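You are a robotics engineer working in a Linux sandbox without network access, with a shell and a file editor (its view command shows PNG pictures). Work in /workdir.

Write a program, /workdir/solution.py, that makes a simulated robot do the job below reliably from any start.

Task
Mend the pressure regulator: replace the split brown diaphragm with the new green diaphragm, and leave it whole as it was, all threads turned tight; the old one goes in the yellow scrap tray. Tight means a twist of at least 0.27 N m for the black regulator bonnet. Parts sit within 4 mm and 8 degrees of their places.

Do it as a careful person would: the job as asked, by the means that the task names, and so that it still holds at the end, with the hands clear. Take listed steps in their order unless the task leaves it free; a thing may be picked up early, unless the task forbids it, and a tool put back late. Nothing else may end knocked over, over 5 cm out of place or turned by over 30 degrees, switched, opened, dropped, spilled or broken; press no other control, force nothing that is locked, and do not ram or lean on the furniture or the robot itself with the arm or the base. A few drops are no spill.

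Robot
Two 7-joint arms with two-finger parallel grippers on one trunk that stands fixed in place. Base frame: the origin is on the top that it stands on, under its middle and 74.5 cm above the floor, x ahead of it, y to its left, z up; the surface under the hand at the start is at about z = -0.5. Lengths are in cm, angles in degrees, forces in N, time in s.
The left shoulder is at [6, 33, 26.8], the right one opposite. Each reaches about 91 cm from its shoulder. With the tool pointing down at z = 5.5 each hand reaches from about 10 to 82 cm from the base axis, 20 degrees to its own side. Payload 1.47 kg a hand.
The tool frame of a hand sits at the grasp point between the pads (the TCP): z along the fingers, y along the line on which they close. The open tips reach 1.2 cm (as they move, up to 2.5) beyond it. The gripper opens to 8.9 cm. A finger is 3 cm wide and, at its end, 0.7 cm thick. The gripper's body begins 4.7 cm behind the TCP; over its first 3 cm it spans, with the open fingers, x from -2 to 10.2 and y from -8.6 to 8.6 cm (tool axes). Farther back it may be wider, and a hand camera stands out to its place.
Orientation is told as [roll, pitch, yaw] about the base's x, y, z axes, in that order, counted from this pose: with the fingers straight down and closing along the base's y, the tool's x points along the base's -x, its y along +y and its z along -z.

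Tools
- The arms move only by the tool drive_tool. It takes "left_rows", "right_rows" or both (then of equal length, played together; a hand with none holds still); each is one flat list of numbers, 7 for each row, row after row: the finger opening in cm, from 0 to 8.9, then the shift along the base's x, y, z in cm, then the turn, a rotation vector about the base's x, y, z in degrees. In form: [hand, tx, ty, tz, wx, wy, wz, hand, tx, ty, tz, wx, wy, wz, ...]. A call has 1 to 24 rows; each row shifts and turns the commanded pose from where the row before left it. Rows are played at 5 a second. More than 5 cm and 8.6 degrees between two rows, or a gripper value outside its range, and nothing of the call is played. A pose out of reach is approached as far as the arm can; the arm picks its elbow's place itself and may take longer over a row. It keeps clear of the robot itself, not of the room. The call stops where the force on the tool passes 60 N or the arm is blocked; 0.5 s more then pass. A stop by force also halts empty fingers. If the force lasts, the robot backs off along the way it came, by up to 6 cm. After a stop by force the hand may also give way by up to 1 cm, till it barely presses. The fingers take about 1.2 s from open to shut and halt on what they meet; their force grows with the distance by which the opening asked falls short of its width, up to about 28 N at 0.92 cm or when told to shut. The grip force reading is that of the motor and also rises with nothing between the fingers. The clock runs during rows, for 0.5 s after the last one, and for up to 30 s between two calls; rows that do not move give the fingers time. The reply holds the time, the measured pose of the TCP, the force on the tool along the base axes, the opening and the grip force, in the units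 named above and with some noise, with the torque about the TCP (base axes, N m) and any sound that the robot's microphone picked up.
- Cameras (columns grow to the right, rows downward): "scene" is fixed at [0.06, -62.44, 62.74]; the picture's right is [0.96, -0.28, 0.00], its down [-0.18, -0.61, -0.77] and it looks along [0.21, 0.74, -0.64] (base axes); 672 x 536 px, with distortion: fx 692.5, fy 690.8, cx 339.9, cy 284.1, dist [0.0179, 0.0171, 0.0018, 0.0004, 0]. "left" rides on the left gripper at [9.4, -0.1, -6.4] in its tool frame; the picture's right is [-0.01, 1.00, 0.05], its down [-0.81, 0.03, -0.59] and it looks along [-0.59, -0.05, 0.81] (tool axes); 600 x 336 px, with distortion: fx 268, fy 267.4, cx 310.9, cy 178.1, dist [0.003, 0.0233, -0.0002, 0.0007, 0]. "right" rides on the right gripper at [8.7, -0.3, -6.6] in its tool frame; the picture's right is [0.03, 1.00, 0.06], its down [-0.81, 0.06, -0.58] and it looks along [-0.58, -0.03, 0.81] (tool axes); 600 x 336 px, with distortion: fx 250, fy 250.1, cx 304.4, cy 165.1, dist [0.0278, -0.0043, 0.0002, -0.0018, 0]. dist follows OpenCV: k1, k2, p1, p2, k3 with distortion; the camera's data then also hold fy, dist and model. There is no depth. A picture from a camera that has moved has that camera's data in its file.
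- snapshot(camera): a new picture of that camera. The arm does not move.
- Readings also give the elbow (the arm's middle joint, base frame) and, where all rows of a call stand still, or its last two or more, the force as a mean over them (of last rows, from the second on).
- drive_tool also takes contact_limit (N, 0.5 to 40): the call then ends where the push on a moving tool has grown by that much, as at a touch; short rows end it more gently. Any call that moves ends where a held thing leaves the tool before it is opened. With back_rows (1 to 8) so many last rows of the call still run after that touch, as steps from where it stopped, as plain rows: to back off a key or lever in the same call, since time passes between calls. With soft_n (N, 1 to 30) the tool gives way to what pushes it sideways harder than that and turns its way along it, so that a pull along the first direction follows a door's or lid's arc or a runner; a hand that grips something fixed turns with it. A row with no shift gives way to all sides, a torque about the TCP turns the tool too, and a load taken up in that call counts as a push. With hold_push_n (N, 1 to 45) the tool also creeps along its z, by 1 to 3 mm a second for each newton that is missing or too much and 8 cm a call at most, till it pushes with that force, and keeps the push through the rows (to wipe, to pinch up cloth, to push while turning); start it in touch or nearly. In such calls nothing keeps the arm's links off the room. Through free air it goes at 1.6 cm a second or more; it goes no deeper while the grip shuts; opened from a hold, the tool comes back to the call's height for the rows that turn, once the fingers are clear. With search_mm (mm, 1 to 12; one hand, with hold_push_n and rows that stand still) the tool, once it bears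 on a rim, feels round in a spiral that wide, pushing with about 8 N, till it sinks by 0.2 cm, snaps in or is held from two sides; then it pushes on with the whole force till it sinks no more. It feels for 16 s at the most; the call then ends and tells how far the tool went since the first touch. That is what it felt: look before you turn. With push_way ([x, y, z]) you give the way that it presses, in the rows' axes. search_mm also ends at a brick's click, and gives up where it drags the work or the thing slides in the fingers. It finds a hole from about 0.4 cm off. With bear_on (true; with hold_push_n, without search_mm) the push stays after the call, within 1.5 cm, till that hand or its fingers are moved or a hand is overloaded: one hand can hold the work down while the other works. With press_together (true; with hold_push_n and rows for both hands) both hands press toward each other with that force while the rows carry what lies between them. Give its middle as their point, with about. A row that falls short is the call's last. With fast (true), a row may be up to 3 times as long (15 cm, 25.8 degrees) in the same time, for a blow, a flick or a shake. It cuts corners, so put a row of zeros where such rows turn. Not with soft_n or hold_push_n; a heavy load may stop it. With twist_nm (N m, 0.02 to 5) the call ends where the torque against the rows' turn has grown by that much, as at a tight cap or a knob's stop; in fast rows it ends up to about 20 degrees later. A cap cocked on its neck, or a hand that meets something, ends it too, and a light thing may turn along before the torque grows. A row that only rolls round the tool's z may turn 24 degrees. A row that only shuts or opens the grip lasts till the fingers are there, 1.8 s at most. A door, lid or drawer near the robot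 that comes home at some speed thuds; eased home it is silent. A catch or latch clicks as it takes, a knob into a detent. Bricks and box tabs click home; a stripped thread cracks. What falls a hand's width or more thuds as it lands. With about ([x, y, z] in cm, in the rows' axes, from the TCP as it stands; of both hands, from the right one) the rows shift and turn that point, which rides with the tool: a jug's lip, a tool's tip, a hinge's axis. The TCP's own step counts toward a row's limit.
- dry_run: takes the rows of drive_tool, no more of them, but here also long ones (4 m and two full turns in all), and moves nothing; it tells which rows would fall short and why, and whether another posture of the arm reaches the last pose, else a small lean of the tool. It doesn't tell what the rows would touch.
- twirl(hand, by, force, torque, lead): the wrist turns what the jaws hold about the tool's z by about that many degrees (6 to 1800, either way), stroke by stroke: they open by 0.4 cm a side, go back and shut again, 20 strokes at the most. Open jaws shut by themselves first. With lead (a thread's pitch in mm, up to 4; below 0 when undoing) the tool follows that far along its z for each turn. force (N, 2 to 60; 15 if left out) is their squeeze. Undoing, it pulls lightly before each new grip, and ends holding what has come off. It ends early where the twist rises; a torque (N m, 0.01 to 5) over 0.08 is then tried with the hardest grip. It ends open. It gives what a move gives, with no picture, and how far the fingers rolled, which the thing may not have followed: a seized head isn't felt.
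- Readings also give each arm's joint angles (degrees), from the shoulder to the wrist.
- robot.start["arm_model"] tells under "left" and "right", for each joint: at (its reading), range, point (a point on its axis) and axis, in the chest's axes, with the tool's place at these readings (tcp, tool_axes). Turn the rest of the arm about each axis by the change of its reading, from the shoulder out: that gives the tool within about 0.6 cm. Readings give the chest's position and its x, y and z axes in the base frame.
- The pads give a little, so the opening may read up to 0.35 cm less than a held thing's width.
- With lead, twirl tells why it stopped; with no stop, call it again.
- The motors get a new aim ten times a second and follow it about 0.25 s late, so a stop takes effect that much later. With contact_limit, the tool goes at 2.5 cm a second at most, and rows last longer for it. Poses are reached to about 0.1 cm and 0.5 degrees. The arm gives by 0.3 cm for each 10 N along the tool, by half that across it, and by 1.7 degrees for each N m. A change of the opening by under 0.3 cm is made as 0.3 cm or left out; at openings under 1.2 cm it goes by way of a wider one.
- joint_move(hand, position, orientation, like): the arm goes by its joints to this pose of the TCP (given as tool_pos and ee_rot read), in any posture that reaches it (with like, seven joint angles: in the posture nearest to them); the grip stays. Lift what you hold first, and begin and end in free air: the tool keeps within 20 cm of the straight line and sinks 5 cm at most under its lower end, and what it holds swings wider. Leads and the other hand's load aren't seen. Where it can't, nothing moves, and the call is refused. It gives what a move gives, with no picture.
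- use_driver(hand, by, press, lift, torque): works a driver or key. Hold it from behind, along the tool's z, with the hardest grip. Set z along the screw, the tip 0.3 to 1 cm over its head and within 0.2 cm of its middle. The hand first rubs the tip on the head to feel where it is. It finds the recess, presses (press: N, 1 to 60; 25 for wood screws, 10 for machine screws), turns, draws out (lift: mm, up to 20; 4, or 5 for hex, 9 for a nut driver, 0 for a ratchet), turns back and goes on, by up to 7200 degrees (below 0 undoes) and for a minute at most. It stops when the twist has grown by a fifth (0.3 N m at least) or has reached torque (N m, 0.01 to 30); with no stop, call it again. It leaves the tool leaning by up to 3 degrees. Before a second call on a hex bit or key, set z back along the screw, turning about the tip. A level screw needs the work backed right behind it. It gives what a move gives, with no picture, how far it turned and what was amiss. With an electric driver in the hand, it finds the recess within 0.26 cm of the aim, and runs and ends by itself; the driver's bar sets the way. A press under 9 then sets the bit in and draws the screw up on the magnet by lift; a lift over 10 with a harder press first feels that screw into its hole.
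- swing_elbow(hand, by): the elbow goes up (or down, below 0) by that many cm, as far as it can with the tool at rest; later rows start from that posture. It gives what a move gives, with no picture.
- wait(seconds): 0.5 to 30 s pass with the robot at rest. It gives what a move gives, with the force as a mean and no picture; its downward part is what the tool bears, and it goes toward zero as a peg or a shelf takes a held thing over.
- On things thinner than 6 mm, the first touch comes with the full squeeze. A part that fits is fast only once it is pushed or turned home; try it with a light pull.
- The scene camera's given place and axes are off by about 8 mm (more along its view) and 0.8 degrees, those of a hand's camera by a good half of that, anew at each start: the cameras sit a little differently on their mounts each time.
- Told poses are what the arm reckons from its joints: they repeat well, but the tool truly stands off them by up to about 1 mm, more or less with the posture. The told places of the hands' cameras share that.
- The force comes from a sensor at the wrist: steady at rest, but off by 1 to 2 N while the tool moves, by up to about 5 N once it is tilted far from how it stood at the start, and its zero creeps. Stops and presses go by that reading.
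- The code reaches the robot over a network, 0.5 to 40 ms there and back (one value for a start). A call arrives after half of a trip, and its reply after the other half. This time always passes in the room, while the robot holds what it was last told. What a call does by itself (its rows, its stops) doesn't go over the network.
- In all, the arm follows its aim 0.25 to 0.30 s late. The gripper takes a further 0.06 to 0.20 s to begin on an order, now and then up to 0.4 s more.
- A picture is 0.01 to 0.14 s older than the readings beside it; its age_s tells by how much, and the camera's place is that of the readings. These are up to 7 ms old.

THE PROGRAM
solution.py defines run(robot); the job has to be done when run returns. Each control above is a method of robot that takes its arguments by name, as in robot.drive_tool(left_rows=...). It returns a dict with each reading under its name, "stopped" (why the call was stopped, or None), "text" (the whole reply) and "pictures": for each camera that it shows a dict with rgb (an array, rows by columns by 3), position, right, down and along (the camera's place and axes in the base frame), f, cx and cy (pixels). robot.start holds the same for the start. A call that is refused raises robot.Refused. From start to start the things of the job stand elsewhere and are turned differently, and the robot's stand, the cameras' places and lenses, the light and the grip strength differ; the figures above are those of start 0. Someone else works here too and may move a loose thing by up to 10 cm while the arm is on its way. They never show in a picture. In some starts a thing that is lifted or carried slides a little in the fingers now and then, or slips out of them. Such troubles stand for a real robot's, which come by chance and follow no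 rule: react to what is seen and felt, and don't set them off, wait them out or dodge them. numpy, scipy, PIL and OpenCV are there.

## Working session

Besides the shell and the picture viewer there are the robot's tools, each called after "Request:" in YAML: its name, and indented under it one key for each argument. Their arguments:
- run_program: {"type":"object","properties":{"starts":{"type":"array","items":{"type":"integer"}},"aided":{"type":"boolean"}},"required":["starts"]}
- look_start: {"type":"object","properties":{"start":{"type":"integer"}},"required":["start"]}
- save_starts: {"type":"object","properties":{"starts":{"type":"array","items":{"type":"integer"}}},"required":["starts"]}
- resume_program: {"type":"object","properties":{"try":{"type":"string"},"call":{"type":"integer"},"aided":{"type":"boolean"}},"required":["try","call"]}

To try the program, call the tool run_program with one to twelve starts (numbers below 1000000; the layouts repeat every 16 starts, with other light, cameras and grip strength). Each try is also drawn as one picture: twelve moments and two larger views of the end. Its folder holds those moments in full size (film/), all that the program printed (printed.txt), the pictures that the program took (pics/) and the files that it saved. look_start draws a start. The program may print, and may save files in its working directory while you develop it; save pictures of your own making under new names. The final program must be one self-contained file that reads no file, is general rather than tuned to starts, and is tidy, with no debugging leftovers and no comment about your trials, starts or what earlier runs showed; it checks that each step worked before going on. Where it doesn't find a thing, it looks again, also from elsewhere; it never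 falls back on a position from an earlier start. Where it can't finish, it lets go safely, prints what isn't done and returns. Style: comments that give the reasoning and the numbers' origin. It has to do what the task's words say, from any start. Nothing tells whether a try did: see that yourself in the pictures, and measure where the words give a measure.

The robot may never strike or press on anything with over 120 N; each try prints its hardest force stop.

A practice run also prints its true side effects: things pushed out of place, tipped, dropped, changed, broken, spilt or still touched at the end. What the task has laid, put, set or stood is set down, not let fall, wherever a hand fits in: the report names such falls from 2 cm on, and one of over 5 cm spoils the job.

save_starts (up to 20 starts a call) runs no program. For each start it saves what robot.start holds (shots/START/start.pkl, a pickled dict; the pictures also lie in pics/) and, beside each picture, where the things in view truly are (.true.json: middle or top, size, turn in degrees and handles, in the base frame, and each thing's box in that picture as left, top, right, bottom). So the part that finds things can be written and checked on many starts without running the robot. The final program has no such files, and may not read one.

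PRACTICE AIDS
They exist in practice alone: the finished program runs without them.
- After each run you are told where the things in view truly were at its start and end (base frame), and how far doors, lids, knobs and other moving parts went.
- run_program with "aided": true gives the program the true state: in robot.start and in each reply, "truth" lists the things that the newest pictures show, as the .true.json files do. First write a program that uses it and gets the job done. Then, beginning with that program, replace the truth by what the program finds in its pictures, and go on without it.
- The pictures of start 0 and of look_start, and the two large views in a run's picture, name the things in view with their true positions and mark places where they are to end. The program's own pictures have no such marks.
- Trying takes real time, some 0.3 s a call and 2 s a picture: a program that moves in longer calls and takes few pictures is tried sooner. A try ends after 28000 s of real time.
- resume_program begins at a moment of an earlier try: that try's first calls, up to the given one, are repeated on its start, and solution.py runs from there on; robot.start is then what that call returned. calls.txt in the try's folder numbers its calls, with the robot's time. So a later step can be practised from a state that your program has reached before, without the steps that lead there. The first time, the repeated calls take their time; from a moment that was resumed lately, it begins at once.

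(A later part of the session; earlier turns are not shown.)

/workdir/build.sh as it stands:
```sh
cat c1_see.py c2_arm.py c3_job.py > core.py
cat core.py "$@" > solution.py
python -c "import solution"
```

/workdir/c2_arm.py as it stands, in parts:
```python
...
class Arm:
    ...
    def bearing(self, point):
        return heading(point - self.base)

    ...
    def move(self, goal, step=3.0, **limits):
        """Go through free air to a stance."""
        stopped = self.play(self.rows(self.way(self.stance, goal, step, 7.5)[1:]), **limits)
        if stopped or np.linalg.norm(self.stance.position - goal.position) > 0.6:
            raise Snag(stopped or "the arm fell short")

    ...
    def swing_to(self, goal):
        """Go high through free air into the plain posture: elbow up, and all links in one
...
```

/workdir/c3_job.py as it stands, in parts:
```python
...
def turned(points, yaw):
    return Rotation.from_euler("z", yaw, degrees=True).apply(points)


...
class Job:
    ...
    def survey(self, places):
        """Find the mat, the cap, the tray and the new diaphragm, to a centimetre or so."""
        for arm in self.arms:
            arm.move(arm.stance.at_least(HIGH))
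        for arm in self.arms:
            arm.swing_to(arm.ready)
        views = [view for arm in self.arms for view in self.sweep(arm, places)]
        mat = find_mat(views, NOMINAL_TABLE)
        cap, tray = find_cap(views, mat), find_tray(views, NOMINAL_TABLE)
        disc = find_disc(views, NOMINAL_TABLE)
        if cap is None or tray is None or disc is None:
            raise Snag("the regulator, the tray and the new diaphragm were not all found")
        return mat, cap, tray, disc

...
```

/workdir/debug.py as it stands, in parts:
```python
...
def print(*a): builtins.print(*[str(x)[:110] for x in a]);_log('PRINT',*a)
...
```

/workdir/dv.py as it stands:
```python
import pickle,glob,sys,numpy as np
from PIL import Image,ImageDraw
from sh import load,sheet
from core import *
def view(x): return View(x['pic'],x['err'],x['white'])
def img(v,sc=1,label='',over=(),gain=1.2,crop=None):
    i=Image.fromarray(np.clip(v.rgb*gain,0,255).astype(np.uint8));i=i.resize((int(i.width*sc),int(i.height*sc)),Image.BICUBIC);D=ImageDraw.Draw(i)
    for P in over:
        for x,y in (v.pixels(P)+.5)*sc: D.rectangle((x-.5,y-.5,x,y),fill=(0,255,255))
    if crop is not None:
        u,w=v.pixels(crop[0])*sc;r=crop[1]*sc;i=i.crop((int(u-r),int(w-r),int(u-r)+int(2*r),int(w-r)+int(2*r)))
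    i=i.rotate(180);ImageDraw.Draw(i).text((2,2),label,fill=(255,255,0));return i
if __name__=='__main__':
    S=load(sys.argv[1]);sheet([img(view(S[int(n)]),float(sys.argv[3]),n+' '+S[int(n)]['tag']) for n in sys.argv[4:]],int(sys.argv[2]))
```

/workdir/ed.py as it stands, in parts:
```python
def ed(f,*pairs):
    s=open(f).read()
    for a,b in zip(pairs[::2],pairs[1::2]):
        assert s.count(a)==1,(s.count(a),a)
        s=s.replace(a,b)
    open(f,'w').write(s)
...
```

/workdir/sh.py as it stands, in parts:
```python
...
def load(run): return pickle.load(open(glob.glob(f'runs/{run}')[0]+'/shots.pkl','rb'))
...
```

```bash
cd /workdir && sed -n 481,970p c3_job.py
```

```text
                hang = max(hang, -stance._replace(pitch=pitch).rotation.apply(surface)[:, 2].min())
        return self.bench.ceiling(part) + hang

    def over(self, stance, opening):
        return stance.at_least(self.clearance(stance, opening))

    def route(self, goal, opening):
        """Stances that lead up, across and over the goal, or None if the way is not free or
        the goal is out of reach. The hand turns while upright, and where there is room for
        the camera to swing: at either end of the way, over the regulator or before its own
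        shoulder. It travels upright too, unless it has to lean away from something."""
        arm, room = self.arm, self.bench.gauge(self.held and self.held[0])
        start, end = self.over(arm.stance, arm.opening), self.over(goal, opening)
        level = max(self.clearance(start, arm.opening), self.clearance(goal, opening))
        needed = min(0, room([start], opening) - 0.1)
        if arm.overstretched(end) or room([end], opening) < needed:
            return None
        for lean, extra in product((0, 1), (0, 6, 14, 24)):
            first, last = start.at_least(level + extra), end.at_least(level + extra)
            between = min(first.position[2], last.position[2])
            for pivot in (first.position, last.position, at_height(self.bench.origin, between),
                          at_height(arm.base + [24, 0, 0], between)):
                out, back = ([s, s._replace(pitch=lean * s.pitch),
                              arm.stance_at(pivot, arm.twist(s), lean * s.pitch),
                              arm.stance_at(pivot, arm.twist(s))] for s in (first, last))
                route = out + back[::-1] + [end]
                way = [stance for a, b in zip([start] + route, route) for stance in arm.way(a, b, 3, 20)]
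                if not any(map(arm.overstretched, route)) and room(way, opening) > needed:
                    return route if arm.reaches(route + [goal]) else None
        return None

    def go_over(self, goal, opening):
        arm = self.arm
        route = self.route(goal, opening)
        if not route:
            raise Snag("there is no free way")
        if route[0].position[2] > arm.stance.position[2] + 0.2:
            arm.move(route[0], 1.5)
        arm.opening = opening
        for stance in route[1:]:
            if len(arm.way(arm.stance, stance, 0.2, 1)) > 2:
                arm.move(stance, 2 if self.held else 3)
            arm.raise_elbow()
        if not self.held and abs(arm.gap - opening) > 0.3:
            arm.set_opening(opening)

    # ---- finding parts

    def bad_luck(self, stance):
        """A penalty for earlier failures at this place, more so with the fingers turned alike."""
        return sum(1 + 2 * cos(other.yaw - stance.yaw) ** 8
                   for other in self.failed if apart(other.position, stance.position) < 4)

    def best_grasp(self, part):
        """The best of the grasps that have room and from which the part can be lifted clear."""
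        room = self.bench.gauge(part)
        for arm in self.each_arm(part.middle()):
            yaws = [arm.stance_at(part.middle(), twist).yaw for twist in TWISTS]
            rated = []
            for merit, grasp in (*fitted_grasps(part, yaws), *rough_grasps(part, yaws)):
                stance, twist = grasp.stance, arm.twist(grasp.stance)
                lifted = self.over(stance, 0).shifted(0.7 * part.height * UP)
                if TWISTS[0] - 5 < twist < TWISTS[-1] + 5 and not arm.overstretched(lifted):
                    merit -= abs(twist - EASY_TWIST) / 400 + self.bad_luck(stance)
                    for margin in (1.6, 0.7):
                        opening = min(grasp.width + margin, WIDE_OPEN)
                        spare = room([stance, stance.shifted(3 * UP)], opening)
                        if spare > -0.3:
                            rated.append((merit + margin + worth(spare), grasp._replace(opening=opening)))
            for _, grasp in sorted(rated, key=lambda entry: -entry[0])[:80]:
                if self.route(grasp.stance, grasp.opening):
                    return grasp
        raise Snag(f"the hand cannot get at the {part.name}")

    def look_at(self, part, point, shunned, opening=5.5):
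        """Two clear pictures of a point from over it, or from as near to that as there is
        room, and about a quarter turn apart. From there the camera sees past the fingers.
        The directions of the `shunned` views are avoided."""
        arm, room, in_sight = self.arm, self.bench.gauge(), self.bench.sight(part)

        def clear(stance):
            return room([stance], opening) > 0.7 and in_sight(point, stance) and all(
                unit(stance.eye - point) @ unit(view.eye - point) < cos(15) for view in shunned)

        aside = [5 * direction(heading(self.bench.origin - point) + k * 60) for k in (0, 1, -1, 2, -2, 3)]
        for shift in [0, 4 * UP] + [shift + z * UP for z in (4, 10) for shift in aside]:
            place = self.over(Stance(point, 0), opening).position + shift
            free = [twist for twist in TWISTS if clear(arm.stance_at(place, twist))]
            pairs = [(a, b) for (i, a), (j, b) in product(enumerate(free), repeat=2)
                     if 60 <= abs(a - b) <= 180 and a - b == (i - j) * TWISTS.step]
            pairs.sort(key=lambda pair: abs(pair[0] - arm.twist(arm.stance))
                       + 2 * abs(pair[1] - EASY_TWIST) + 4 * abs(abs(pair[0] - pair[1]) - 105))
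            for pair in pairs[:20:10]:
                stances = [arm.stance_at(place, twist) for twist in pair]
                if all(self.route(stance, opening) for stance in stances):
                    return [self.look_from(stance, opening) for stance in stances]
        return []

    def look_from(self, stance, opening):
        self.go_over(stance, opening)
        return self.arm.look()

    def inspect(self, part, pose):
        """The match and the pose that a close look gives, if the part is in or near this pose.
        Where one picture shows it and the other does not, it is looked at from other sides."""
        point, fits, shunned = part.middle(pose), [(0, pose)], []
        for _ in range(3):
            looks = (self.look_at(part, point, shunned) for _ in self.each_arm(point))
            views = next(filter(None, looks), None)
            if not views:
                break
            match, fitted = part.locate(pose, views, partial(self.bench.possible, part))
            fits.append((match, fitted))
            if match > part.good_match:
                break
            blind = [view for view in views if part.good_match > max(
                part.match(part.slide(guess, [view], 1.5), view) for guess in (pose, fitted))]
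            if len(blind) != 1:
                break
            shunned += blind
        return best_of(fits)

    def tours(self, part):
        """Yields sets of pictures that may show a lost part: from all round where it was, from
        all round the regulator, and of what is new on the whole table since the survey."""
        bench = self.bench
        for point in (part.middle(), bench.origin):
            for arm in islice(self.each_arm(point), 1):
                stances = [arm.stance_at(at_height(point, bench.table + 20), twist, pitch=10)
                           for twist in (45, 135, 225, 315)]
                yield [self.look_from(s, WIDE_OPEN) for s in stances if self.route(s, WIDE_OPEN)]
        for arm in self.each_arm(bench.origin):
            views = []
            for place, earlier in self.overviews[arm]:
                if self.route(overhead(arm, *place), WIDE_OPEN):
                    views.append(self.look_from(overhead(arm, *place), WIDE_OPEN))
                    views[-1].forget_unchanged(part.colour, earlier.correct(arm.camera_error), bench.table)
            yield views

    def search(self, part):
        """Yields poses that a part may be in, beginning with the one that it was last in."""
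        bench = self.bench
        yield part.pose
        for views in self.tours(part):
            fits = []
            for _, point in part.leads(views, bench.table + np.arange(0.5, 13), 1)[:25]:
                seeing = sorted((view for view in views if view.shows(point, 10)),
                                key=lambda view: -view.sample(np.float32(cv2.blur(
                                    np.float32(view.mask(part.colour)), (25, 25))), point[None])[0])
                if len(seeing) > 1 and len(fits) < 8 and (
                        point[2] < bench.table + part.height + 1.5 or apart(point, bench.origin) < 7):
                    fits.append(part.fit_any_way_up(point, seeing[:2], partial(bench.possible, part)))
            for match, pose in sorted(fits, key=lambda fit: -fit[0])[:3]:
                if match > 0.15:
                    yield pose

    def find(self, part):
        """Measure where a part is. A doubtful match only counts once the search is through."""
        bonnet = self.bench.parts[-1]
        match, pose = 0, None
        for guess in self.search(part):
            match, pose = best_of([(match, pose), self.inspect(part, guess)])
            if match > part.good_match:
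                break
        if match < 0.8 * part.good_match:
            if part is not bonnet:  # it may lie in the bonnet or behind it
                self.find(bonnet)
                self.take(bonnet)
                self.failed.append(self.arm.stance)
                self.park()
            raise Snag(f"the {part.name} was not found")
        part.pose = pose
        if part is self.bench.parts[0] or self.bench.near_tray(part):
            self.find_tray()

    def find_tray(self):
        """Look at the tray anew, since it is loose: from over it, then from higher up."""
        arm, bench = next(self.each_arm(self.bench.origin)), self.bench
        for height, twist in product((22, HIGH), (EASY_TWIST, 180, 300)):
            stance = arm.stance_at(bench.tray.middle + height * UP, twist, pitch=15)
            stance = stance.shifted(4 * direction(stance.yaw))  # so that the fingers hide none of it
            if self.route(stance, WIDE_OPEN):
                tray = find_tray([self.look_from(stance, WIDE_OPEN)], bench.table, bench.tray)
                if tray:
                    bench.tray = tray
                    return
        raise Snag("the tray was not found")

    # ---- handling parts

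    def take(self, part):
        """Grip a part where it was just seen."""
        grasp = self.best_grasp(part)
        arm = self.arm
        self.failed.append(grasp.stance)  # until it has worked
        self.go_over(grasp.stance, grasp.opening)
        doubt = 0 if grasp.exact else 0.4  # a part that does not stand is measured less well
        for rise in (part.height * 0.6 + 1.2, doubt):  # the tips just above it, then round it
            arm.move(grasp.stance.shifted(rise * UP), 0.5, contact_limit=5)
            view = arm.look()
            match, pose = part.refine(part.slide(part.pose, [view], 0.4), [view], np.eye(3)[:2])
            moved = match < 0.6 * part.good_match or apart(pose.foot, part.pose.foot) > 0.3 + doubt
            if moved and self.bench.sight(part)(part.middle(), arm.stance):
                raise Snag(f"the {part.name} has moved")
        if grasp.exact:
            arm.settle(grasp.stance)
        elif arm.touch(grasp.stance):  # the tips have met the ground
            arm.nudge(up=0.2)
        self.placed.discard(part)
        for opening in grasp.shuts:
            arm.set_opening(opening)
            if arm.grip_force > 6:
                break
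        if not arm.gripping or arm.gap > grasp.width + 0.4:
            arm.set_opening(grasp.opening)
            raise Snag(f"the fingers missed the {part.name}")
        self.held = part, grasp
        self.failed.pop()

    def carried_pose(self):
        stance, held = self.arm.stance, self.held[1].held
        return Pose(stance.position + stance.rotation.apply(held.foot), stance.rotation.apply(held.axis))

    def standing(self, place, twist):
        """The stance in which the held part rests on this place."""
        part, grasp = self.held
        stance = self.arm.stance_at(place, twist, grasp.pitch)
        lowest = stance.rotation.apply(part.surface(grasp.held))[:, 2].min()
        corner = -fingertip(grasp.width) * cos(stance.pitch) - 1.5 * sin(abs(stance.pitch))
        return stance.shifted(-at_height(stance.rotation.apply(grasp.held.foot), min(lowest, corner)))

    def check_hold(self):
        """Make sure that the part is still held, and see how far it has slid down."""
        part, grasp = self.held
        if not self.arm.gripping:
            raise Snag(f"the {part.name} slipped")
        view, (foot, axis) = self.arm.look(), self.carried_pose()
        between_pads = part.surface(grasp.held)[:, 2].max() + fingertip(grasp.width)
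        slid = max(np.arange(-0.1, np.clip(between_pads, 0, 2.5), 0.04),
                   key=lambda slid: part.match(Pose(foot - slid * UP, axis), view) - 0.08 * slid)
        if slid > 0.15:
            foot = grasp.held.foot - self.arm.stance.rotation.inv().apply(slid * UP)
            self.held = part, grasp._replace(held=Pose(foot, grasp.held.axis))

    def release(self):
        """Open the fingers and note where that leaves the part."""
        part, grasp = self.held
        part.pose = self.carried_pose()
        self.held = None
        self.arm.set_opening(grasp.width + 1.4)

    def let_go_here(self):
        """Lower the held part onto whatever is under it."""
        self.arm.touch(self.arm.stance.at_height(self.bench.table))
        self.release()

    def set_down(self, places):
        """Set the held part on the first of these places that the hand has room at."""
        arm, (part, grasp) = self.arm, self.held
        room = self.bench.gauge(part)
        wish = arm.twist(arm.stance) if grasp.exact else EASY_TWIST
        options = []
        for (rank, place), twist in product(enumerate(places), TWISTS[::2]):
            stance = self.standing(place, twist)
            cost = rank / 50 + abs(twist - wish) / 400 + self.bad_luck(stance)
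            options.append((cost - worth(room([stance], grasp.width + 1.6)), rank, twist))
        for _, rank, twist in sorted(options)[:60]:
            stance = self.standing(places[rank], twist)
            if self.route(stance, arm.opening):
                break
        else:
            self.failed.append(arm.stance)
            self.let_go_here()
            raise Snag(f"there was no way to carry the {part.name}")
        doubt = 1.5 if grasp.exact else 1.5 + part.height / 2  # how much lower it may hang
        self.go_over(stance, arm.opening)
        arm.move(stance.shifted((doubt + 2.5) * UP), 1.5)
        self.check_hold()
        stance = self.standing(places[rank], twist)
        self.failed.append(stance)  # until it has worked
        arm.move(stance.shifted(doubt * UP), 0.5, contact_limit=5)
        if not arm.touch(stance.at_height(self.bench.table)) or not arm.gripping:
            raise Snag(f"the {part.name} did not come down as expected")
        self.release()
        if grasp.exact:  # otherwise it may topple, and is then tried elsewhere
            self.failed.pop()

    def park(self):
        """Set the held part on the mat. Upright fingers need little room, a pitched hand much."""
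        (part, grasp), sides = self.held, {self.arm.side, self.able[0].side}
        wanted = 3.5 + 0.4 * part.height if tilt(part.pose.axis) < 30 else 10
        self.set_down(self.bench.free_spots(part, sides, wanted)[:60])

    def lower_home(self, play):
        """Lower the held part onto the stack till it is within `play` of its seat. The fits
        are closer than a millimetre, so where it lands high the hand feels round for the way
        in, first along the pads, the one way in which the fingers do not centre a part."""
        arm, part = self.arm, self.held[0]
        home = self.bench.home(part).foot
        self.go_over(self.standing(home, EASY_TWIST), arm.opening)
        self.check_hold()
        seated = self.standing(home, EASY_TWIST)
        tops = [other.top() for other in self.bench.parts
                if other is not part and self.bench.on_regulator(other)]
        arm.move(seated.shifted((max(tops + [home[2]]) - home[2] + 0.9) * UP), 0.5, contact_limit=5)
        offsets = [(0, 0)] + list(product((0.08, 0.16), (0, 180, 90, 270, 45, 225, 135, 315)))
        for radius, angle in offsets + [(0.26, 0), (0.26, 180)]:
            aim = seated.shifted(radius * direction(seated.yaw + angle))
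            arm.settle(aim.at_height(arm.stance.position[2]))
            arm.touch(aim.shifted(-0.6 * UP))
            if not arm.gripping:
                raise Snag(f"the {part.name} slipped")
            if arm.stance.position[2] < seated.position[2] + play:
                return
            arm.move(arm.stance.shifted(0.3 * UP))
        raise Snag(f"the {part.name} does not go in")

    # ---- the bonnet's thread

    def regrip_bonnet(self, way):
        """Take a fresh grip, with a whole stroke ahead: way is 1 to undo, -1 to do up.
        Returns the twist that the sensor shows while the fingers are open."""
        arm, (bonnet, grasp) = self.arm, self.held
        arm.set_opening(grasp.width + 1)
        start = 180 + way * arm.sign * STROKE / 2
        turn = arm.sign * (arm.twist(arm.stance) - start)
        if abs(turn) > 5:
            arm.roll(turn)
        arm.settle(arm.stance_at(at_height(self.bench.origin, arm.stance.position[2]), start))
        zero = arm.torque[2]
        arm.set_opening(0)
        if abs(arm.gap - grasp.width) > 0.45:
            raise Snag(f"the fingers missed the {bonnet.name}")
        return zero

    def unscrew(self):
        """Undo the gripped bonnet. Its thread has up to four turns of 1.5 mm. A lift of 2 mm
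        before each stroke keeps a light pull on it, so that it rises clear at the thread's
        end; 2 mm more would pull with over 6 N if the thread still held."""
        arm = self.arm
        for _ in range(10):
            self.regrip_bonnet(1)
            arm.nudge(up=0.2)
            arm.roll(STROKE, twist_nm=1.2)
            arm.nudge(up=0.2)
            if arm.force[2] > -2.6:
                arm.set_opening(self.held[1].shuts[0])
                return
            arm.nudge(up=-0.3)
        self.release()
        raise Snag("the bonnet does not come off")

    def screw_on(self):
        """Run the bonnet down its thread under a light push, then tighten it in small steps.
        The twist rises slowly over the last 15 degrees and jumps when the bonnet is home,
        so the hand stops at that jump, at half as much again as is asked."""
        arm = self.arm
        for _ in range(12):
            arm.nudge(up=-0.2)
            end = 180 + arm.sign * STROKE / 2
            turn = arm.sign * (arm.twist(arm.stance) - end)
            snug = turn < -5 and arm.roll(turn, 16, twist_nm=0.15)
            if not snug:
                arm.nudge(up=0.1)
            zero = self.regrip_bonnet(-1)
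            if snug:
                break
        for _ in range(60):
            arm.nudge(turn=-1)
            twist = arm.torque[2] - zero
            if twist > 1.6 * TIGHT:
                break
        if twist < 1.15 * TIGHT:
            self.release()
            raise Snag("the bonnet does not come tight")

    # ---- the steps

    def take_off(self, part):
        self.take(part)
        if part is self.bench.parts[-1] and self.bench.on_regulator(part) and tilt(part.pose.axis) < 10:
            self.unscrew()
        self.park()

    def take_straight(self, part):
        """Tells whether the working arm now holds the part exactly. After any other grip,
        the part is set on the mat to be taken afresh."""
        self.take(part)
        if not self.held[1].exact or self.arm is not self.able[0]:
            self.park()
        return bool(self.held)

    def scrap(self, part):
        if self.take_straight(part):
            self.set_down([self.bench.tray.middle])
            self.placed.add(part)

    def put_on(self, part):
        if self.take_straight(part):
            if part is self.bench.parts[-1]:
                self.lower_home(1.3)  # it lands on its thread up to 1.15 cm above its seat
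                self.screw_on()
            else:
                self.lower_home(0.17)
            self.release()
            self.placed.add(part)

    def undone(self):
        """The parts that are not yet where they are to end, in the order of work."""
        bench = self.bench
        return [part for part in bench.parts if part not in self.placed
                or not (bench.in_tray(part) if part is bench.parts[0] else bench.at_home(part))]

    def next_step(self):
        """The first part that is not in its place is next, once all that belongs above it
        is out of the way."""
        parts = self.bench.parts
        for part in self.undone()[:1]:
            for other in parts[:parts.index(part):-1]:
                if self.bench.in_the_way(other, part):
                    return self.take_off, other
            if part is parts[0]:
                return self.scrap, part
            return self.take_off if self.bench.on_regulator(part) else self.put_on, part
        return None, parts[0]

    def free_hand(self):
        """After a snag, set down whatever the fingers still hold, and rise. What they have
        lost is first looked for straight below them."""
        arm, bench = self.arm, self.bench
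        if self.held and arm.gripping:
            self.park()
        elif self.held:
            part = self.held[0]
            self.release()
            part.pose = (bench.home(part) if apart(part.middle(), bench.origin) < 2
                         else Pose(at_height(part.middle(), bench.table), UP))
        arm.move(self.over(arm.stance, arm.opening), 1.5)

    def mend(self):
        """Work step by step. Before each step the camera checks the part last put in its
        place, the top of the stack and the part to be handled; only what it sees counts."""
        bench, seen, snags, last = self.bench, set(), 0, []
        for _ in range(150):
            try:
                self.free_hand()
                step, part = self.next_step()
                top = [other for other in bench.parts if bench.on_regulator(other)][-1:]
                unseen = [other for other in last + top + [part] if other not in seen]
                if unseen:
                    self.find(unseen[0])
                    seen.add(unseen[0])
                elif step:
                    seen, last = set(), [part]
                    step(part)
                    snags, last = 0, [part] * (part in self.placed)
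                else:
                    return
            except Snag as snag:
                snags += 1
                if snags > SNAGS_IN_A_ROW:
                    raise
                print(f"Trying again: {snag}")
        raise Snag("the work makes no headway")

    def withdraw(self):
        with suppress(Snag):
            self.free_hand()
        if self.held:
            self.let_go_here()
        self.go_over(self.arm.ready, WIDE_OPEN)


def run(robot):
    job = Job(robot)
    try:
        job.set_up()
        job.mend()
        print("The regulator is mended and the old diaphragm is in the tray.")
    except (Snag, robot.Refused) as trouble:
        left = [part.name for part in job.undone()] if job.bench else list(FORMS)
        print(f"Stopped: {trouble}. Not in place or not tight: {', '.join(left)}.")
    try:
        if job.bench:
            job.withdraw()
    except (Snag, robot.Refused) as trouble:
        print(f"The hand could not be drawn back: {trouble}.")
```

```bash
cd /workdir && cat t20.py; echo ------; cat chaos.py; echo ------; cat debug.py; echo -----; cat ev.py; cat ed.py; ls runs | tail -20
```

```text
from dv import *
def fk(m,J):
    R=Rotation.identity();t=np.zeros(3)
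    for a,p,ax,j in zip(m['at'],m['point'],m['axis'],J):
        r=Rotation.from_rotvec(np.array(ax)*(j-a),degrees=True);p=np.array(p);t=t+R.apply(p-r.apply(p));R=R*r
    A=R.apply(np.array(m['tool_axes']));p=R.apply(m['tcp'])+t+26.8*UP
    return np.array([p,p+12*A[0]-7*A[2],p-25*A[2]])
rows={}
for f in sorted(glob.glob('shots/*/start.pkl'),key=lambda f:int(f.split('/')[1])):
    s=pickle.load(open(f,'rb'));n=int(f.split('/')[1]);o=[]
    class R:
        start=s;Refused=KeyError
        def joint_move(q,like,**k): q.like=like;raise ValueError
    for side in ('left','right'):
        r=R();a=Arm(r,side)
        try:a.swing_to(a.ready)
        except ValueError:pass
        P=np.array([fk(s['arm_model'][side],a.joints+k*(r.like-a.joints)) for k in np.linspace(0,1,15)])
        o.append('%d/%d(J3 %d)'%(P[0,:,0].max(),P[...,0].max(),a.joints[2]))
    rows.setdefault(n%16,[]).append(' '.join(o))
for k,v in rows.items():print(k,' | '.join(v))
------


# ======== fault injection
_CH=dict(left=None,done=set(),rng=None)
_P={'bonnet':.6,'spring seat':.25,'spring':.2,'slip ring':.2,'old diaphragm':.5,'new diaphragm':.6}
def _after_take(j,r,p):
    if _CH['rng'] is None:_CH['rng']=np.random.default_rng(int(j.bench.origin[0]*1e6))
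    _CH['left']=int(_CH['rng'].integers(6,16)) if p.name not in _CH['done'] and _CH['rng'].random()<_P[p.name] else None
_wrap(Job,'take',after=_after_take)
_wrap(Arm,'move')
def _inject(robot,kw):
    j=_ST['job']
    if not j or not j.held or _CH['left'] is None or 'move' not in _ST['stack'] or {'unscrew','screw_on'}&set(_ST['stack']): return
    key=j.arm.side+'_rows';rows=np.reshape(kw[key],(-1,7))
    if _CH['left']>=len(rows): _CH['left']-=len(rows);return
    k=_CH['left'];_CH['left']=None;_CH['done'].add(j.held[0].name)
    rows=rows[:k+3].copy();rows[k:,0]=j.arm.gap+.7
    robot.drive_tool(**{key:rows.ravel().tolist()+[float(j.arm.gap+.7),0,0,0,0,0,0]*2})
    _ST['calls']+=1
    rep=robot.drive_tool(**{key:[float(j.arm.opening),0,0,0,0,0,0]});rep['stopped']='drop '+j.held[0].name
    j.arm.read(rep);_log('INJECT',j.held[0],j.carried_pose())
    return rep
def print(*a):
    _log('PRINT',*a)
    if 'Trying' not in a[0]: builtins.print(a[0][:150])
------


# ======== development wrapper
import pickle, traceback, time as _time, functools, builtins
np.set_printoptions(precision=2,suppress=True,linewidth=200)
_SHOTS=[];_T={};_ST=dict(t=0,calls=0,depth=0,job=None,stack=[],dry=0)
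_KEYS={'bonnet':'bonnet','cap':'adjusting cap','spring seat':'spring seat','bearing':'bearing','spring':'range spring','slip ring':'slip ring','old diaphragm':'brown','new diaphragm':'green dia','tray':'tray','leaflet':'leaflet'}
def _log(*a):
    with open('log.txt','a') as f: f.write('%6.1f #%d '%(_ST['t'],_ST['calls'])+' '*len(_ST['stack'])+' '.join(map(_fmt,a))+'\n')
def _fmt(x):
    if isinstance(x,Part): return '<%s>'%x.name
    if isinstance(x,Pose): return 'Pose(%s t%.0f h%.0f)'%(x.foot,tilt(x.axis),heading(x.axis))
    if isinstance(x,Stance): return 'St(%s y%.0f p%.0f)'%x
    if isinstance(x,View): return 'V%d'%getattr(x,'n',-1)
    if isinstance(x,(float,np.floating)): return '%.2f'%x
    if isinstance(x,(tuple,list)): return '('+' '.join(map(_fmt,x[:7]))+')'
    if isinstance(x,np.ndarray) and x.size>9: return 'arr'
    return str(x).replace('\n','')[:160]
def print(*a): builtins.print(*[str(x)[:110] for x in a]);_log('PRINT',*a)
class _Proxy:
    def __init__(s,r): s._r=r;s.start=r.start;s.Refused=r.Refused
    def __getattr__(s,n):
        def f(**kw):
            _ST['calls']+=1
            try: rep=(n=='drive_tool' and _inject(s._r,kw)) or getattr(s._r,n)(**kw)
            except s._r.Refused as e: _log('REFUSED',n,e);raise
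            _ST['t']=rep.get('time',_ST['t'])
            if 'left_gripper_force' in rep:_ST['grip']=max(rep['left_gripper_force'],rep['right_gripper_force'])
            for t in rep.get('truth') or []:
                for k,m in _KEYS.items():
                    if m in t['name'] and 'centre' in t: _T[k]=t
            if n=='dry_run':
                _ST['dry']+=1
                if 'short' in rep['text']: _log('dry',rep['text'][20:])
            for ln in rep['text'].split('\n'):
                if ln.startswith('heard') or (ln.startswith('stopped') and 'as was asked' not in ln and 'amount asked' not in ln): _log('>',ln)
            if n=='snapshot':
                _SHOTS.append(dict(tag='/'.join(_ST['stack']),cam=kw['camera'],pic=rep['pictures'][kw['camera']],T=dict(_T),t=_ST['t']))
            return rep
        return f
def _inject(robot,kw): pass
def _dump():
    j=_ST['job']
    if j: pickle.dump(dict(origin=j.bench.origin,scale=j.bench.scale,mat=j.bench.mat,tray=tuple(j.bench.tray),fixed=j.bench.fixed,poses=[tuple(p.pose) for p in j.bench.parts],stance=tuple(j.arm.stance),side=j.arm.side),open('bench.pkl','wb'))
def _wrap(cls,name,enter=False,after=None):
    g=getattr(cls,name)
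    @functools.wraps(g)
    def f(self,*a,**k):
        if enter:_log(name,*a)
        _ST['stack'].append(name+''.join(':'+x.name for x in a if isinstance(x,Part)))
        try: r=g(self,*a,**k)
        finally: _ST['stack'].pop()
        if after:
            m=after(self,r,*a)
            if m is not None:_log(name,'=>',*m)
        return r
    setattr(cls,name,f)
def _truth(p):
    t=_T.get(p.name);return ('true',np.array(t['centre']),t['foot_top_z'][0],t['tilt']) if t else ()
def _after_look(arm,v):
    v.n=len(_SHOTS)-1;_SHOTS[-1].update(err=arm.camera_error.copy(),white=arm.white,stance=tuple(arm.stance),gap=float(arm.gap))
_wrap(Arm,'look',after=_after_look)
_wrap(Arm,'touch',after=lambda a,r,g:(r,a.stance,'goal',g.position,'F',a.force,'gap',a.gap,'J',a.joints.round()))
_wrap(Arm,'swing_to',after=lambda a,r,g:(a.side,a.stance,a.joints.round()))
_wrap(Arm,'come_forward',after=lambda a,r:(a.side,a.joints.round()))
_wrap(Arm,'stand_back',after=lambda a,r:(a.side,a.joints.round()))
_wrap(Arm,'nudge',after=lambda a,r:(a.stance,a.force,a.torque[2]))
_wrap(Part,'refine',after=lambda p,r,pose,views,*a:None if {'fit_any_way_up','locate'}&set(_ST['stack']) else (p,r,views,*_truth(p)))
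_wrap(Part,'fit_any_way_up',after=lambda p,r,pt,views,ok:None if 'locate' in _ST['stack'] or r[0]<.15 else (p,r,views))
for _n in ('take_off','scrap','put_on','park','unscrew','screw_on','withdraw'): _wrap(Job,_n,True)
_wrap(Job,'survey',after=lambda j,r,p:r[1:])
_wrap(Job,'calibrate',after=lambda j,r,a,p:(a.side,len(r[0]),r[1],a.camera_error))
_wrap(Job,'set_up',after=lambda j,r:(_ST.update(job=j),j.bench.origin,'scale %.3f'%j.bench.scale))
_wrap(Job,'inspect',after=lambda j,r,p,pose:None if r[0] else (p,'impossible'))
_wrap(Part,'locate',after=lambda p,r,pose,views,ok:(p,r,views,*_truth(p)))
_wrap(Job,'find',after=lambda j,r,p:(p,'NOT HOME',p.pose.foot-j.bench.home(p).foot) if j.bench.on_regulator(p) and not j.bench.at_home(p) else None)
_wrap(Job,'best_grasp',after=lambda j,r,p:(r,))
_wrap(Job,'take',after=lambda j,r,p:(p,'gap',j.arm.gap,'N',_ST['grip'],'w',j.held[1].width,'F',j.arm.force,j.arm.joints.round()))
_wrap(Job,'check_hold',after=lambda j,r:(j.held[0],'N',_ST['grip'],j.held[1].held,j.carried_pose(),*_truth(j.held[0])))
_wrap(Job,'lower_home',after=lambda j,r,*a:(j.held[0],'miss',j.carried_pose().foot-j.bench.home(j.held[0]).foot))
_wrap(Job,'find_tray',after=lambda j,r:j.bench.tray)
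_run=run
def run(robot):
    t0=_time.process_time()
    try: _run(_Proxy(robot))
    except Exception: builtins.print(traceback.format_exc()[-500:]);_log('EXC');open('log.txt','a').write(traceback.format_exc())
    finally:
        pickle.dump(_SHOTS,open('shots.pkl','wb'));_dump();_log('END cpu',_time.process_time()-t0,'pics',len(_SHOTS),'dry',_ST['dry'])
-----
import sys,glob,re
n=int(sys.argv[2]) if len(sys.argv)>2 else 14
for r in sorted(glob.glob('runs/'+sys.argv[1]),key=lambda r:int(r.split('start')[1])):
    print('==',r[5:]);out=[]
    for l in open(r+'/log.txt'):
        m=re.match(r' *([\d.]+) #(\d+) +(.*)',l)
        if not m: continue
        t=m.group(3)
        if t.startswith(('INJECT','PRINT','EXC','search')):
            t=t.replace('PRINT Trying again: ','! ').replace('the force on the tool changed by as much as was asked','CONTACT');t=re.sub(r'stopped in row \d+ \(\w+ hand\): ','',t).split(';')[0][:62]
            if out and t in [o[1] for o in out[-2:]]: continue
            out.append((m.group(2),t))
    print(' | '.join('#%s %s'%o for o in out[:n]))
def ed(f,*pairs):
    s=open(f).read()
    for a,b in zip(pairs[::2],pairs[1::2]):
        assert s.count(a)==1,(s.count(a),a)
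        s=s.replace(a,b)
    open(f,'w').write(s)
def between(f,start,end,new):
    s=open(f).read();assert s.count(start)==1,(s.count(start),start)
    i=s.index(start);j=s.index(end,i+len(start))
    open(f,'w').write(s[:i]+new+s[j:])
027_start49
027_start50
027_start51
027_start52
027_start53
027_start54
027_start55
027_start56
027_start57
027_start59
027_start61
028_start49
028_start50
028_start53
028_start54
028_start58
028_start59
028_start60
028_start62
028_start63
```

```bash
cd /workdir && python - <<'E'
import pickle,glob,numpy as np
for side in ('left','right'):
    P=[];R=[];J=[]
    for f in glob.glob('shots/*/start.pkl'):
        s=pickle.load(open(f,'rb'));P.append(s[side+'_tool_pos']);R.append(s[side+'_ee_rot']);J.append(s[side+'_joint angles'])
    P=np.array(P);print(side,len(P),P.min(0),P.max(0),np.min(R,0),np.max(R,0));print(np.min(J,0),np.max(J,0))
    b=np.array([6,33 if side=='left' else -33]);d=np.hypot(*(P[:,:2]-b).T);print(d.min(),d.max(),np.sort(np.degrees(np.arctan2(*(P[:,:2]-b).T[::-1]))).round()[::4])
E
```

```text
left 44 [23.71 -5.25 29.26] [50.9  68.92 40.07] [-0.1 -0.1 -0.2] [0.2 0.1 0.1]
[ -96.   -54.9  -65.3   81.2  -43.7   77.3 -160.3] [ 92.4  11.8  72.3 131.2  17.9 104.  158.5]
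27.24264671429705 53.78109798061025 [-56. -48. -45. -37. -25. -23. -13.  -6.  -2.  10.  20.]
right 44 [ 29.98 -53.32  29.83] [52.38  3.62 40.65] [-0.1 -0.1 -0.2] [0.1 0.1 0.1]
[ -76.2  -45.2  -32.1   80.3  -22.5   74.  -149. ] [ 61.6  12.2  45.7 131.9  19.9 100.1 153.1]
25.687827856788516 53.733747310233255 [-35. -21. -18. -11.  30.  35.  37.  39.  40.  42.  49.]
```

```bash
cd /workdir && python - <<'E'
from ed import *
ed('c3_job.py','''        for arm in self.arms:
            arm.swing_to(arm.ready)
''','''        for arm in self.arms:  # drawn in first, so that the camera swings round well off the wall
            drawn_in = turned(arm.ready.position - arm.base, arm.bearing(arm.stance.position))
            arm.move(arm.stance._replace(position=arm.base + drawn_in))
            arm.swing_to(arm.ready)
''')
E
sh build.sh debug.py chaos.py
```

```text
(no output)
```

Request:
run_program:
  starts: [49,59,60,62,63,64,65,66]
  aided: true

```text
start 49: the program ran to its end; ended at 104 s after 77 calls; force stops 0; side effects: none; picture: runs/029_start49/film.png
truly, at the start (base frame, cm): new green diaphragm middle [26.2, -14.2, -0.1], turned 40.0 degrees; black regulator bonnet middle [20.8, 14.4, 7.9], turned -86.0 degrees; red adjusting cap middle [20.8, 14.4, 11.6], turned -86.0 degrees; yellow scrap tray top [17.3, -2.1, -0.5], turned -81.0 degrees; regulator leaflet middle [44.1, 16.4, 12.8], turned -86.0 degrees
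truly, at the end (base frame, cm): new green diaphragm middle [26.2, -14.2, -0.1], turned 40.0 degrees; black regulator bonnet middle [20.8, 14.4, 7.9], turned -86.0 degrees; red adjusting cap middle [20.8, 14.4, 11.6], turned -86.0 degrees; yellow scrap tray top [17.3, -2.1, -0.5], turned -81.0 degrees; yellow scrap tray middle [17.3, -2.1, 0.2], turned -81.0 degrees; regulator leaflet middle [44.1, 16.4, 12.8], turned -86.0 degrees
Looking again: the arm fell short
Stopped: the arm fell short. Not in place or not tight: old diaphragm, new diaphragm, slip ring, spring, spring seat, bonnet.

start 59: the program ran to its end; ended at 1215 s after 1281 calls; force stops 0; side effects: none; picture: runs/029_start59/film.png
truly, at the start (base frame, cm): new green diaphragm middle [39.1, -25.8, 0.4], turned 118.0 degrees; black regulator bonnet middle [29.6, -29.7, 8.3], turned -94.0 degrees; red adjusting cap middle [29.6, -29.7, 12.1], turned -94.0 degrees; yellow scrap tray top [26.4, -47.8, -0.1], turned -172.0 degrees; regulator leaflet middle [53.7, -25.4, 12.9], turned -92.0 degrees; yellow scrap tray middle [26.4, -47.8, 0.6], turned -172.0 degrees; red hose plug middle [28.5, 8.4, 0.3], turned -97.0 degrees; red hose plug middle [27.3, 20.5, 0.3], turned -69.0 degrees; yellow hose plug middle [34.0, 24.6, 0.3], turned -94.0 degrees
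truly, at the end (base frame, cm): new green diaphragm middle [29.6, -29.7, 5.9], turned 148.0 degrees; white slip ring middle [29.6, -29.7, 5.9], turned -95.0 degrees; yellow range spring middle [29.6, -29.7, 7.2], turned -95.0 degrees; brass spring seat middle [29.7, -29.7, 10.2], turned -64.0 degrees; thrust bearing middle [29.7, -29.7, 10.2], turned -64.0 degrees; black regulator bonnet middle [36.4, -12.3, 1.8], turned -50.0 degrees; red adjusting cap middle [39.4, -10.1, 1.1], turned -50.0 degrees; split brown diaphragm middle [26.6, -48.0, 0.7], turned -133.0 degrees; yellow scrap tray top [26.5, -47.8, -0.1], turned -172.0 degrees; regulator leaflet middle [53.7, -25.4, 12.9], turned -92.0 degrees; red hose plug middle [28.5, 8.4, 0.3], turned -97.0 degrees; red air hose middle [18.5, 13.4, 0.0]; red hose plug middle [27.3, 20.5, 0.3], turned -69.0 degrees; yellow hose plug middle [34.0, 24.6, 0.3], turned -94.0 degrees; yellow scrap tray middle [26.5, -47.8, 0.6], turned -172.0 degrees
Stopped: the bonnet was not found. Not in place or not tight: bonnet.
The hand could not be drawn back: there is no free way.

start 60: the program ran to its end; ended at 1033 s after 890 calls; force stops 0; side effects: none; picture: runs/029_start60/film.png
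truly, at the start (base frame, cm): new green diaphragm middle [43.8, -24.9, 0.2], turned 60.0 degrees; black regulator bonnet middle [35.8, -23.6, 8.2], turned -89.0 degrees; red adjusting cap middle [35.8, -23.6, 12.0], turned -89.0 degrees; yellow scrap tray top [37.8, -42.5, -0.3], turned -76.0 degrees; yellow scrap tray middle [37.8, -42.5, 0.4], turned -76.0 degrees; regulator leaflet middle [59.7, -25.4, 12.7], turned -88.0 degrees; red hose plug middle [32.8, 18.7, 0.1], turned -93.0 degrees; red hose plug middle [32.9, 24.0, 0.1], turned -96.0 degrees
truly, at the end (base frame, cm): black regulator bonnet middle [35.8, -23.6, 8.2], turned 92.0 degrees; red adjusting cap middle [35.8, -23.6, 12.0], turned 92.0 degrees; split brown diaphragm middle [37.9, -41.9, 0.6], turned 69.0 degrees; yellow scrap tray top [37.8, -42.5, -0.3], turned -76.0 degrees; yellow scrap tray middle [37.8, -42.5, 0.4], turned -76.0 degrees; regulator leaflet middle [59.7, -25.4, 12.7], turned -88.0 degrees
The regulator is mended and the old diaphragm is in the tray.

start 62: the program ran to its end; ended at 920 s after 823 calls; force stops 0; side effects: none; picture: runs/029_start62/film.png
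truly, at the start (base frame, cm): new green diaphragm middle [43.2, -12.3, 0.6], turned 53.0 degrees; black regulator bonnet middle [22.2, 9.9, 8.5], turned -93.0 degrees; red adjusting cap middle [22.2, 9.9, 12.2], turned -93.0 degrees; yellow scrap tray top [21.9, -7.6, 0.2], turned 78.0 degrees; regulator leaflet middle [48.0, 15.3, 13.9], turned -92.0 degrees; yellow scrap tray middle [21.9, -7.6, 0.9], turned 78.0 degrees; red hose plug middle [20.7, 50.4, 0.5], turned -118.0 degrees
truly, at the end (base frame, cm): black regulator bonnet middle [22.2, 9.9, 8.5], turned -7.0 degrees; red adjusting cap middle [22.2, 9.9, 12.2], turned -7.0 degrees; split brown diaphragm middle [22.0, -7.6, 1.0], turned -105.0 degrees; yellow scrap tray top [21.9, -7.6, 0.2], turned 78.0 degrees
The regulator is mended and the old diaphragm is in the tray.

start 63: the program ran to its end; ended at 1062 s after 923 calls; force stops 0; side effects: none; picture: runs/029_start63/film.png
truly, at the start (base frame, cm): new green diaphragm middle [30.1, 20.5, 0.1], turned -178.0 degrees; black regulator bonnet middle [31.3, 0.2, 8.3], turned -89.0 degrees; red adjusting cap middle [31.3, 0.2, 12.2], turned -89.0 degrees; yellow scrap tray top [30.8, -23.4, -0.4], turned -47.0 degrees; yellow scrap tray middle [30.8, -23.4, 0.3], turned -47.0 degrees; regulator leaflet middle [55.3, -0.6, 12.1], turned -88.0 degrees; red hose plug middle [33.2, 38.4, 0.0], turned -92.0 degrees; red air hose middle [22.9, 42.5, -0.4]; red hose plug middle [31.3, 50.0, 0.0], turned -66.0 degrees
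truly, at the end (base frame, cm): new green diaphragm middle [31.3, 0.2, 5.8], turned 7.0 degrees; black regulator bonnet middle [31.3, 0.2, 8.3], turned 119.0 degrees; red adjusting cap middle [31.3, 0.2, 12.2], turned 119.0 degrees; split brown diaphragm middle [31.0, -23.5, 0.5], turned -88.0 degrees; yellow scrap tray top [30.9, -23.4, -0.4], turned -47.0 degrees; yellow scrap tray middle [30.9, -23.4, 0.3], turned -47.0 degrees
The regulator is mended and the old diaphragm is in the tray.

start 64: the program ran to its end; ended at 1121 s after 1019 calls; force stops 0; side effects: none; picture: runs/029_start64/film.png
truly, at the start (base frame, cm): new green diaphragm middle [14.7, 1.9, 0.3], turned -161.0 degrees; black regulator bonnet middle [29.2, 6.2, 7.9], turned -89.0 degrees; red adjusting cap middle [29.2, 6.2, 11.5], turned -89.0 degrees; yellow scrap tray top [27.6, -7.2, -0.1], turned -18.0 degrees; regulator leaflet middle [52.1, 1.2, 12.8], turned -86.0 degrees; yellow scrap tray middle [27.6, -7.2, 0.7], turned -18.0 degrees
truly, at the end (base frame, cm): new green diaphragm middle [29.2, 6.2, 5.6], turned -129.0 degrees; black regulator bonnet middle [29.2, 6.2, 7.9], turned 146.0 degrees; red adjusting cap middle [29.2, 6.2, 11.5], turned 146.0 degrees; yellow scrap tray top [20.3, -12.6, -0.1], turned 7.0 degrees
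The regulator is mended and the old diaphragm is in the tray.

start 65: the program ran to its end; ended at 106 s after 77 calls; force stops 0; side effects: none; picture: runs/029_start65/film.png
truly, at the start (base frame, cm): new green diaphragm middle [26.2, -14.2, -0.1], turned 40.0 degrees; black regulator bonnet middle [20.8, 14.4, 7.9], turned -86.0 degrees; red adjusting cap middle [20.8, 14.4, 11.6], turned -86.0 degrees; yellow scrap tray top [17.3, -2.1, -0.5], turned -81.0 degrees; regulator leaflet middle [44.1, 16.4, 12.8], turned -86.0 degrees; yellow scrap tray middle [17.3, -2.1, 0.2], turned -81.0 degrees
truly, at the end (base frame, cm): new green diaphragm middle [26.2, -14.2, -0.1], turned 40.0 degrees; black regulator bonnet middle [20.8, 14.4, 7.9], turned -86.0 degrees; red adjusting cap middle [20.8, 14.4, 11.6], turned -86.0 degrees; yellow scrap tray top [17.3, -2.1, -0.5], turned -81.0 degrees; yellow scrap tray middle [17.3, -2.1, 0.2], turned -81.0 degrees; regulator leaflet middle [44.1, 16.4, 12.8], turned -86.0 degrees
Looking again: the arm fell short
Stopped: the arm fell short. Not in place or not tight: old diaphragm, new diaphragm, slip ring, spring, spring seat, bonnet.

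start 66: the program ran to its end; ended at 2664 s after 2349 calls; force stops 0; side effects: none; picture: runs/029_start66/film.png
truly, at the start (base frame, cm): new green diaphragm middle [49.8, -16.7, 0.4], turned 175.0 degrees; black regulator bonnet middle [26.3, 11.0, 8.8], turned -83.0 degrees; red adjusting cap middle [26.3, 11.0, 12.8], turned -83.0 degrees; yellow scrap tray top [12.3, 2.9, 0.0], turned 82.0 degrees; regulator leaflet middle [50.9, 9.4, 13.0], turned -83.0 degrees; red hose plug middle [26.0, 49.6, 0.3], turned -83.0 degrees; red hose plug middle [25.3, 56.4, 0.3], turned -81.0 degrees
truly, at the end (base frame, cm): black regulator bonnet middle [26.3, 11.0, 8.8], turned 127.0 degrees; red adjusting cap middle [26.3, 11.0, 12.8], turned 127.0 degrees; split brown diaphragm middle [32.0, 0.1, 0.8], turned 150.0 degrees; yellow scrap tray top [31.9, -2.6, 0.0], turned 47.0 degrees
The regulator is mended and the old diaphragm is in the tray.
```

```bash
cd /workdir && cat runs/029_start49/log.txt | cut -c1-200 | grep -v refine; tail -12 runs/029_start49/calls.txt | cut -c1-200; python ev.py '029_*' 22
```

```text
   5.3 #5   swing_to => left St([34.06 33.01 40.03] y35 p0) [   0.  -36.   -0.  120.    0.   96. -145.]
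  10.1 #8   swing_to => right St([ 34.06 -32.96  39.98] y-35 p-0) [   0.  -36.    0.  120.   -0.   95. -144.]
  26.5 #24  survey => [19.97 14.62 11.  ] ([16.68 -1.84 -0.1 ] 9.46 [4.4  5.47]) [ 25.46 -14.11  -0.5 ]
  37.8 #29  stand_back => right [-69. -12. -40.  57. -10. 131. -80.]
  44.2 #32   swing_to => left St([19.98 14.61 36.89] y8 p-0) [  53.  -47.   -0.  132.   -0.   95. -120.]
  62.7 #48  calibrate => left 8 [20.74 14.45 12.55] [-0.32 -0.38  0.42  0.4   0.46  0.13]
  78.5 #54  stand_back => left [-33. -21. -53.  55. -24. 136. -67.]
  84.6 #56  come_forward => right [  -8.  -36.    5.  120.    3.   96. -149.]
  91.5 #59   swing_to => right St([20.07 14.61 36.98] y13 p0) [  70.    4.    4.   88.   -0.   87. -120.]
 102.9 #75  PRINT Looking again: the arm fell short
 104.3 #77 PRINT Stopped: the arm fell short. Not in place or not tight: old diaphragm, new diaphragm, slip ring, spring, spring seat, bonnet.
 104.3 #77 END cpu 1.73 pics 23 dry 0
66 97.3 s drive_tool
67 97.3 s snapshot
68 98.5 s drive_tool
69 98.5 s snapshot
70 100.5 s drive_tool
71 100.5 s snapshot
72 101.3 s drive_tool
73 102.1 s drive_tool
74 102.1 s snapshot
75 102.9 s drive_tool
76 103.6 s drive_tool
77 104.3 s drive_tool
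== 029_start49
#75 PRINT Looking again: the arm fell short | #77 PRINT Stopped: the arm fell short. Not in place or not tight: 
== 029_start59
#152 INJECT <bonnet> Pose([ 31.75 -14.83  13.69] t0 h154) | #152 ! drop bonnet | #225 INJECT <spring seat> Pose([ 26.44 -16.82  10.62] t0 h158) | #225 ! drop spring seat | #376 INJECT <old diaphragm> Pose([ 26.18 -47.88   5.43] t0 h84) | #376 ! drop old diaphragm | #465 INJECT <new diaphragm> Pose([ 34.42 -27.81   9.92] t0 h130) | #465 ! drop new diaphragm | #574 ! the new diaphragm slipped | #1033 ! the fingers missed the bonnet | #1074 ! the bonnet was not found | #1279 PRINT Stopped: the bonnet was not found. Not in place or not t | #1281 PRINT The hand could not be drawn back: there is no free way.
== 029_start60
#137 ! the held thing left the tool | #175 INJECT <bonnet> Pose([ 26.62 -16.49  13.76] t0 h160) | #175 ! drop bonnet | #286 INJECT <spring> Pose([ 28.01 -18.98   5.98] t0 h0) | #286 ! drop spring | #362 INJECT <old diaphragm> Pose([ 35.88 -23.51   9.82] t0 h0) | #362 ! drop old diaphragm | #450 INJECT <new diaphragm> Pose([ 43.69 -24.95   9.91] t0 h-18) | #450 ! drop new diaphragm | #885 PRINT The regulator is mended and the old diaphragm is in the 
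== 029_start62
#263 INJECT <slip ring> Pose([25.9  -2.56 10.11] t0 h0) | #263 ! drop slip ring | #395 INJECT <new diaphragm> Pose([ 43.3  -12.27  10.56] t0 h-101) | #395 ! drop new diaphragm | #536 ! the spring has moved | #781 ! there is no free way | #818 PRINT The regulator is mended and the old diaphragm is in the 
== 029_start63
#235 INJECT <spring> Pose([ 34.1  -13.03   5.9 ] t0 h0) | #235 ! drop spring | #345 INJECT <old diaphragm> Pose([31.15  0.2   9.98] t0 h135) | #345 ! drop old diaphragm | #474 INJECT <new diaphragm> Pose([30.28 14.92  9.94] t0 h-177) | #474 ! drop new diaphragm | #918 PRINT The regulator is mended and the old diaphragm is in the 
== 029_start64
#166 INJECT <bonnet> Pose([29.98 22.98  9.01] t0 h7) | #166 ! drop bonnet | #205 INJECT <spring seat> Pose([20.05  4.99 10.14] t0 h0) | #205 ! drop spring seat | #340 INJECT <old diaphragm> Pose([28.28 -1.45  9.51] t0 h114) | #340 ! drop old diaphragm | #382 ! CONTACT | #563 INJECT <new diaphragm> Pose([14.74  1.92  9.57] t0 h158) | #563 ! drop new diaphragm | #645 INJECT <slip ring> Pose([28.96  0.44  9.5 ] t0 h0) | #645 ! drop slip ring | #1014 PRINT The regulator is mended and the old diaphragm is in the 
== 029_start65
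#75 PRINT Looking again: the arm fell short | #77 PRINT Stopped: the arm fell short. Not in place or not tight: 
== 029_start66
#195 INJECT <bonnet> Pose([25.96 -6.97 14.36] t0 h-8) | #195 ! drop bonnet | #322 INJECT <spring> Pose([22.08 -3.   10.38] t0 h-178) | #322 ! drop spring | #410 INJECT <old diaphragm> Pose([26.25 11.08 10.38] t0 h-48) | #410 ! drop old diaphragm | #566 INJECT <new diaphragm> Pose([34.09 -0.96 10.31] t0 h-71) | #566 ! drop new diaphragm | #666 ! the slip ring has moved | #863 ! there was no way to carry the spring | #1027 INJECT <spring seat> Pose([26.2  11.08 10.99] t0 h0) | #1027 ! drop spring seat | #1135 ! the held thing left the tool | #1438 ! the bonnet slipped | #1510 ! CONTACT | #2341 PRINT The regulator is mended and the old diaphragm is in the 
```

```bash
cd /workdir && ls runs/029_start49/ runs/029_start49/film; grep -h "stand_back\|come_forward" runs/029_*/log.txt | cut -c1-120 | head -40
```

```text
runs/029_start49/:
calls.txt
film
film.png
log.txt
pics
printed.txt
shots.pkl
solution.py

runs/029_start49/film:
00_0s.png
01_12s.png
02_18s.png
03_31s.png
04_37s.png
05_49s.png
06_56s.png
07_70s.png
08_75s.png
09_89s.png
10_94s.png
11_104s.png
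  37.8 #29  stand_back => right [-69. -12. -40.  57. -10. 131. -80.]
  78.5 #54  stand_back => left [-33. -21. -53.  55. -24. 136. -67.]
  84.6 #56  come_forward => right [  -8.  -36.    5.  120.    3.   96. -149.]
  42.9 #29  stand_back => left [-69. -11. -41.  57.  -9. 131. -81.]
  40.8 #29  stand_back => left [-67. -12. -41.  57. -10. 131. -80.]
  36.7 #29  stand_back => right [-67. -11. -42.  57. -10. 132. -80.]
  75.7 #54  stand_back => left [-66. -12. -42.  57. -11. 131. -80.]
  81.9 #56  come_forward => right [  -9.  -36.    6.  120.    3.   96. -149.]
  36.5 #29  stand_back => right [-67. -12. -42.  57. -10. 131. -80.]
  79.9 #54  stand_back => left [-66. -12. -42.  58. -11. 131. -79.]
  87.5 #56  come_forward => right [ -10.  -36.    6.  120.    3.   96. -150.]
  37.1 #29  stand_back => right [-67. -11. -42.  56. -10. 132. -80.]
  77.1 #54  stand_back => left [-55. -14. -48.  56. -14. 132. -77.]
  84.7 #56  come_forward => right [  -9.  -36.    6.  120.    3.   96. -150.]
  36.4 #29  stand_back => right [-67. -12. -42.  57. -10. 131. -80.]
  78.1 #54  stand_back => left [-33. -22. -52.  56. -24. 135. -66.]
  85.8 #56  come_forward => right [  -7.  -36.    5.  120.    2.   96. -148.]
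  36.3 #29  stand_back => right [-69. -11. -40.  57. -10. 131. -80.]
  75.5 #54  stand_back => left [-61. -12. -45.  57. -12. 132. -79.]
  81.6 #56  come_forward => right [ -10.  -36.    6.  120.    3.   96. -150.]
```

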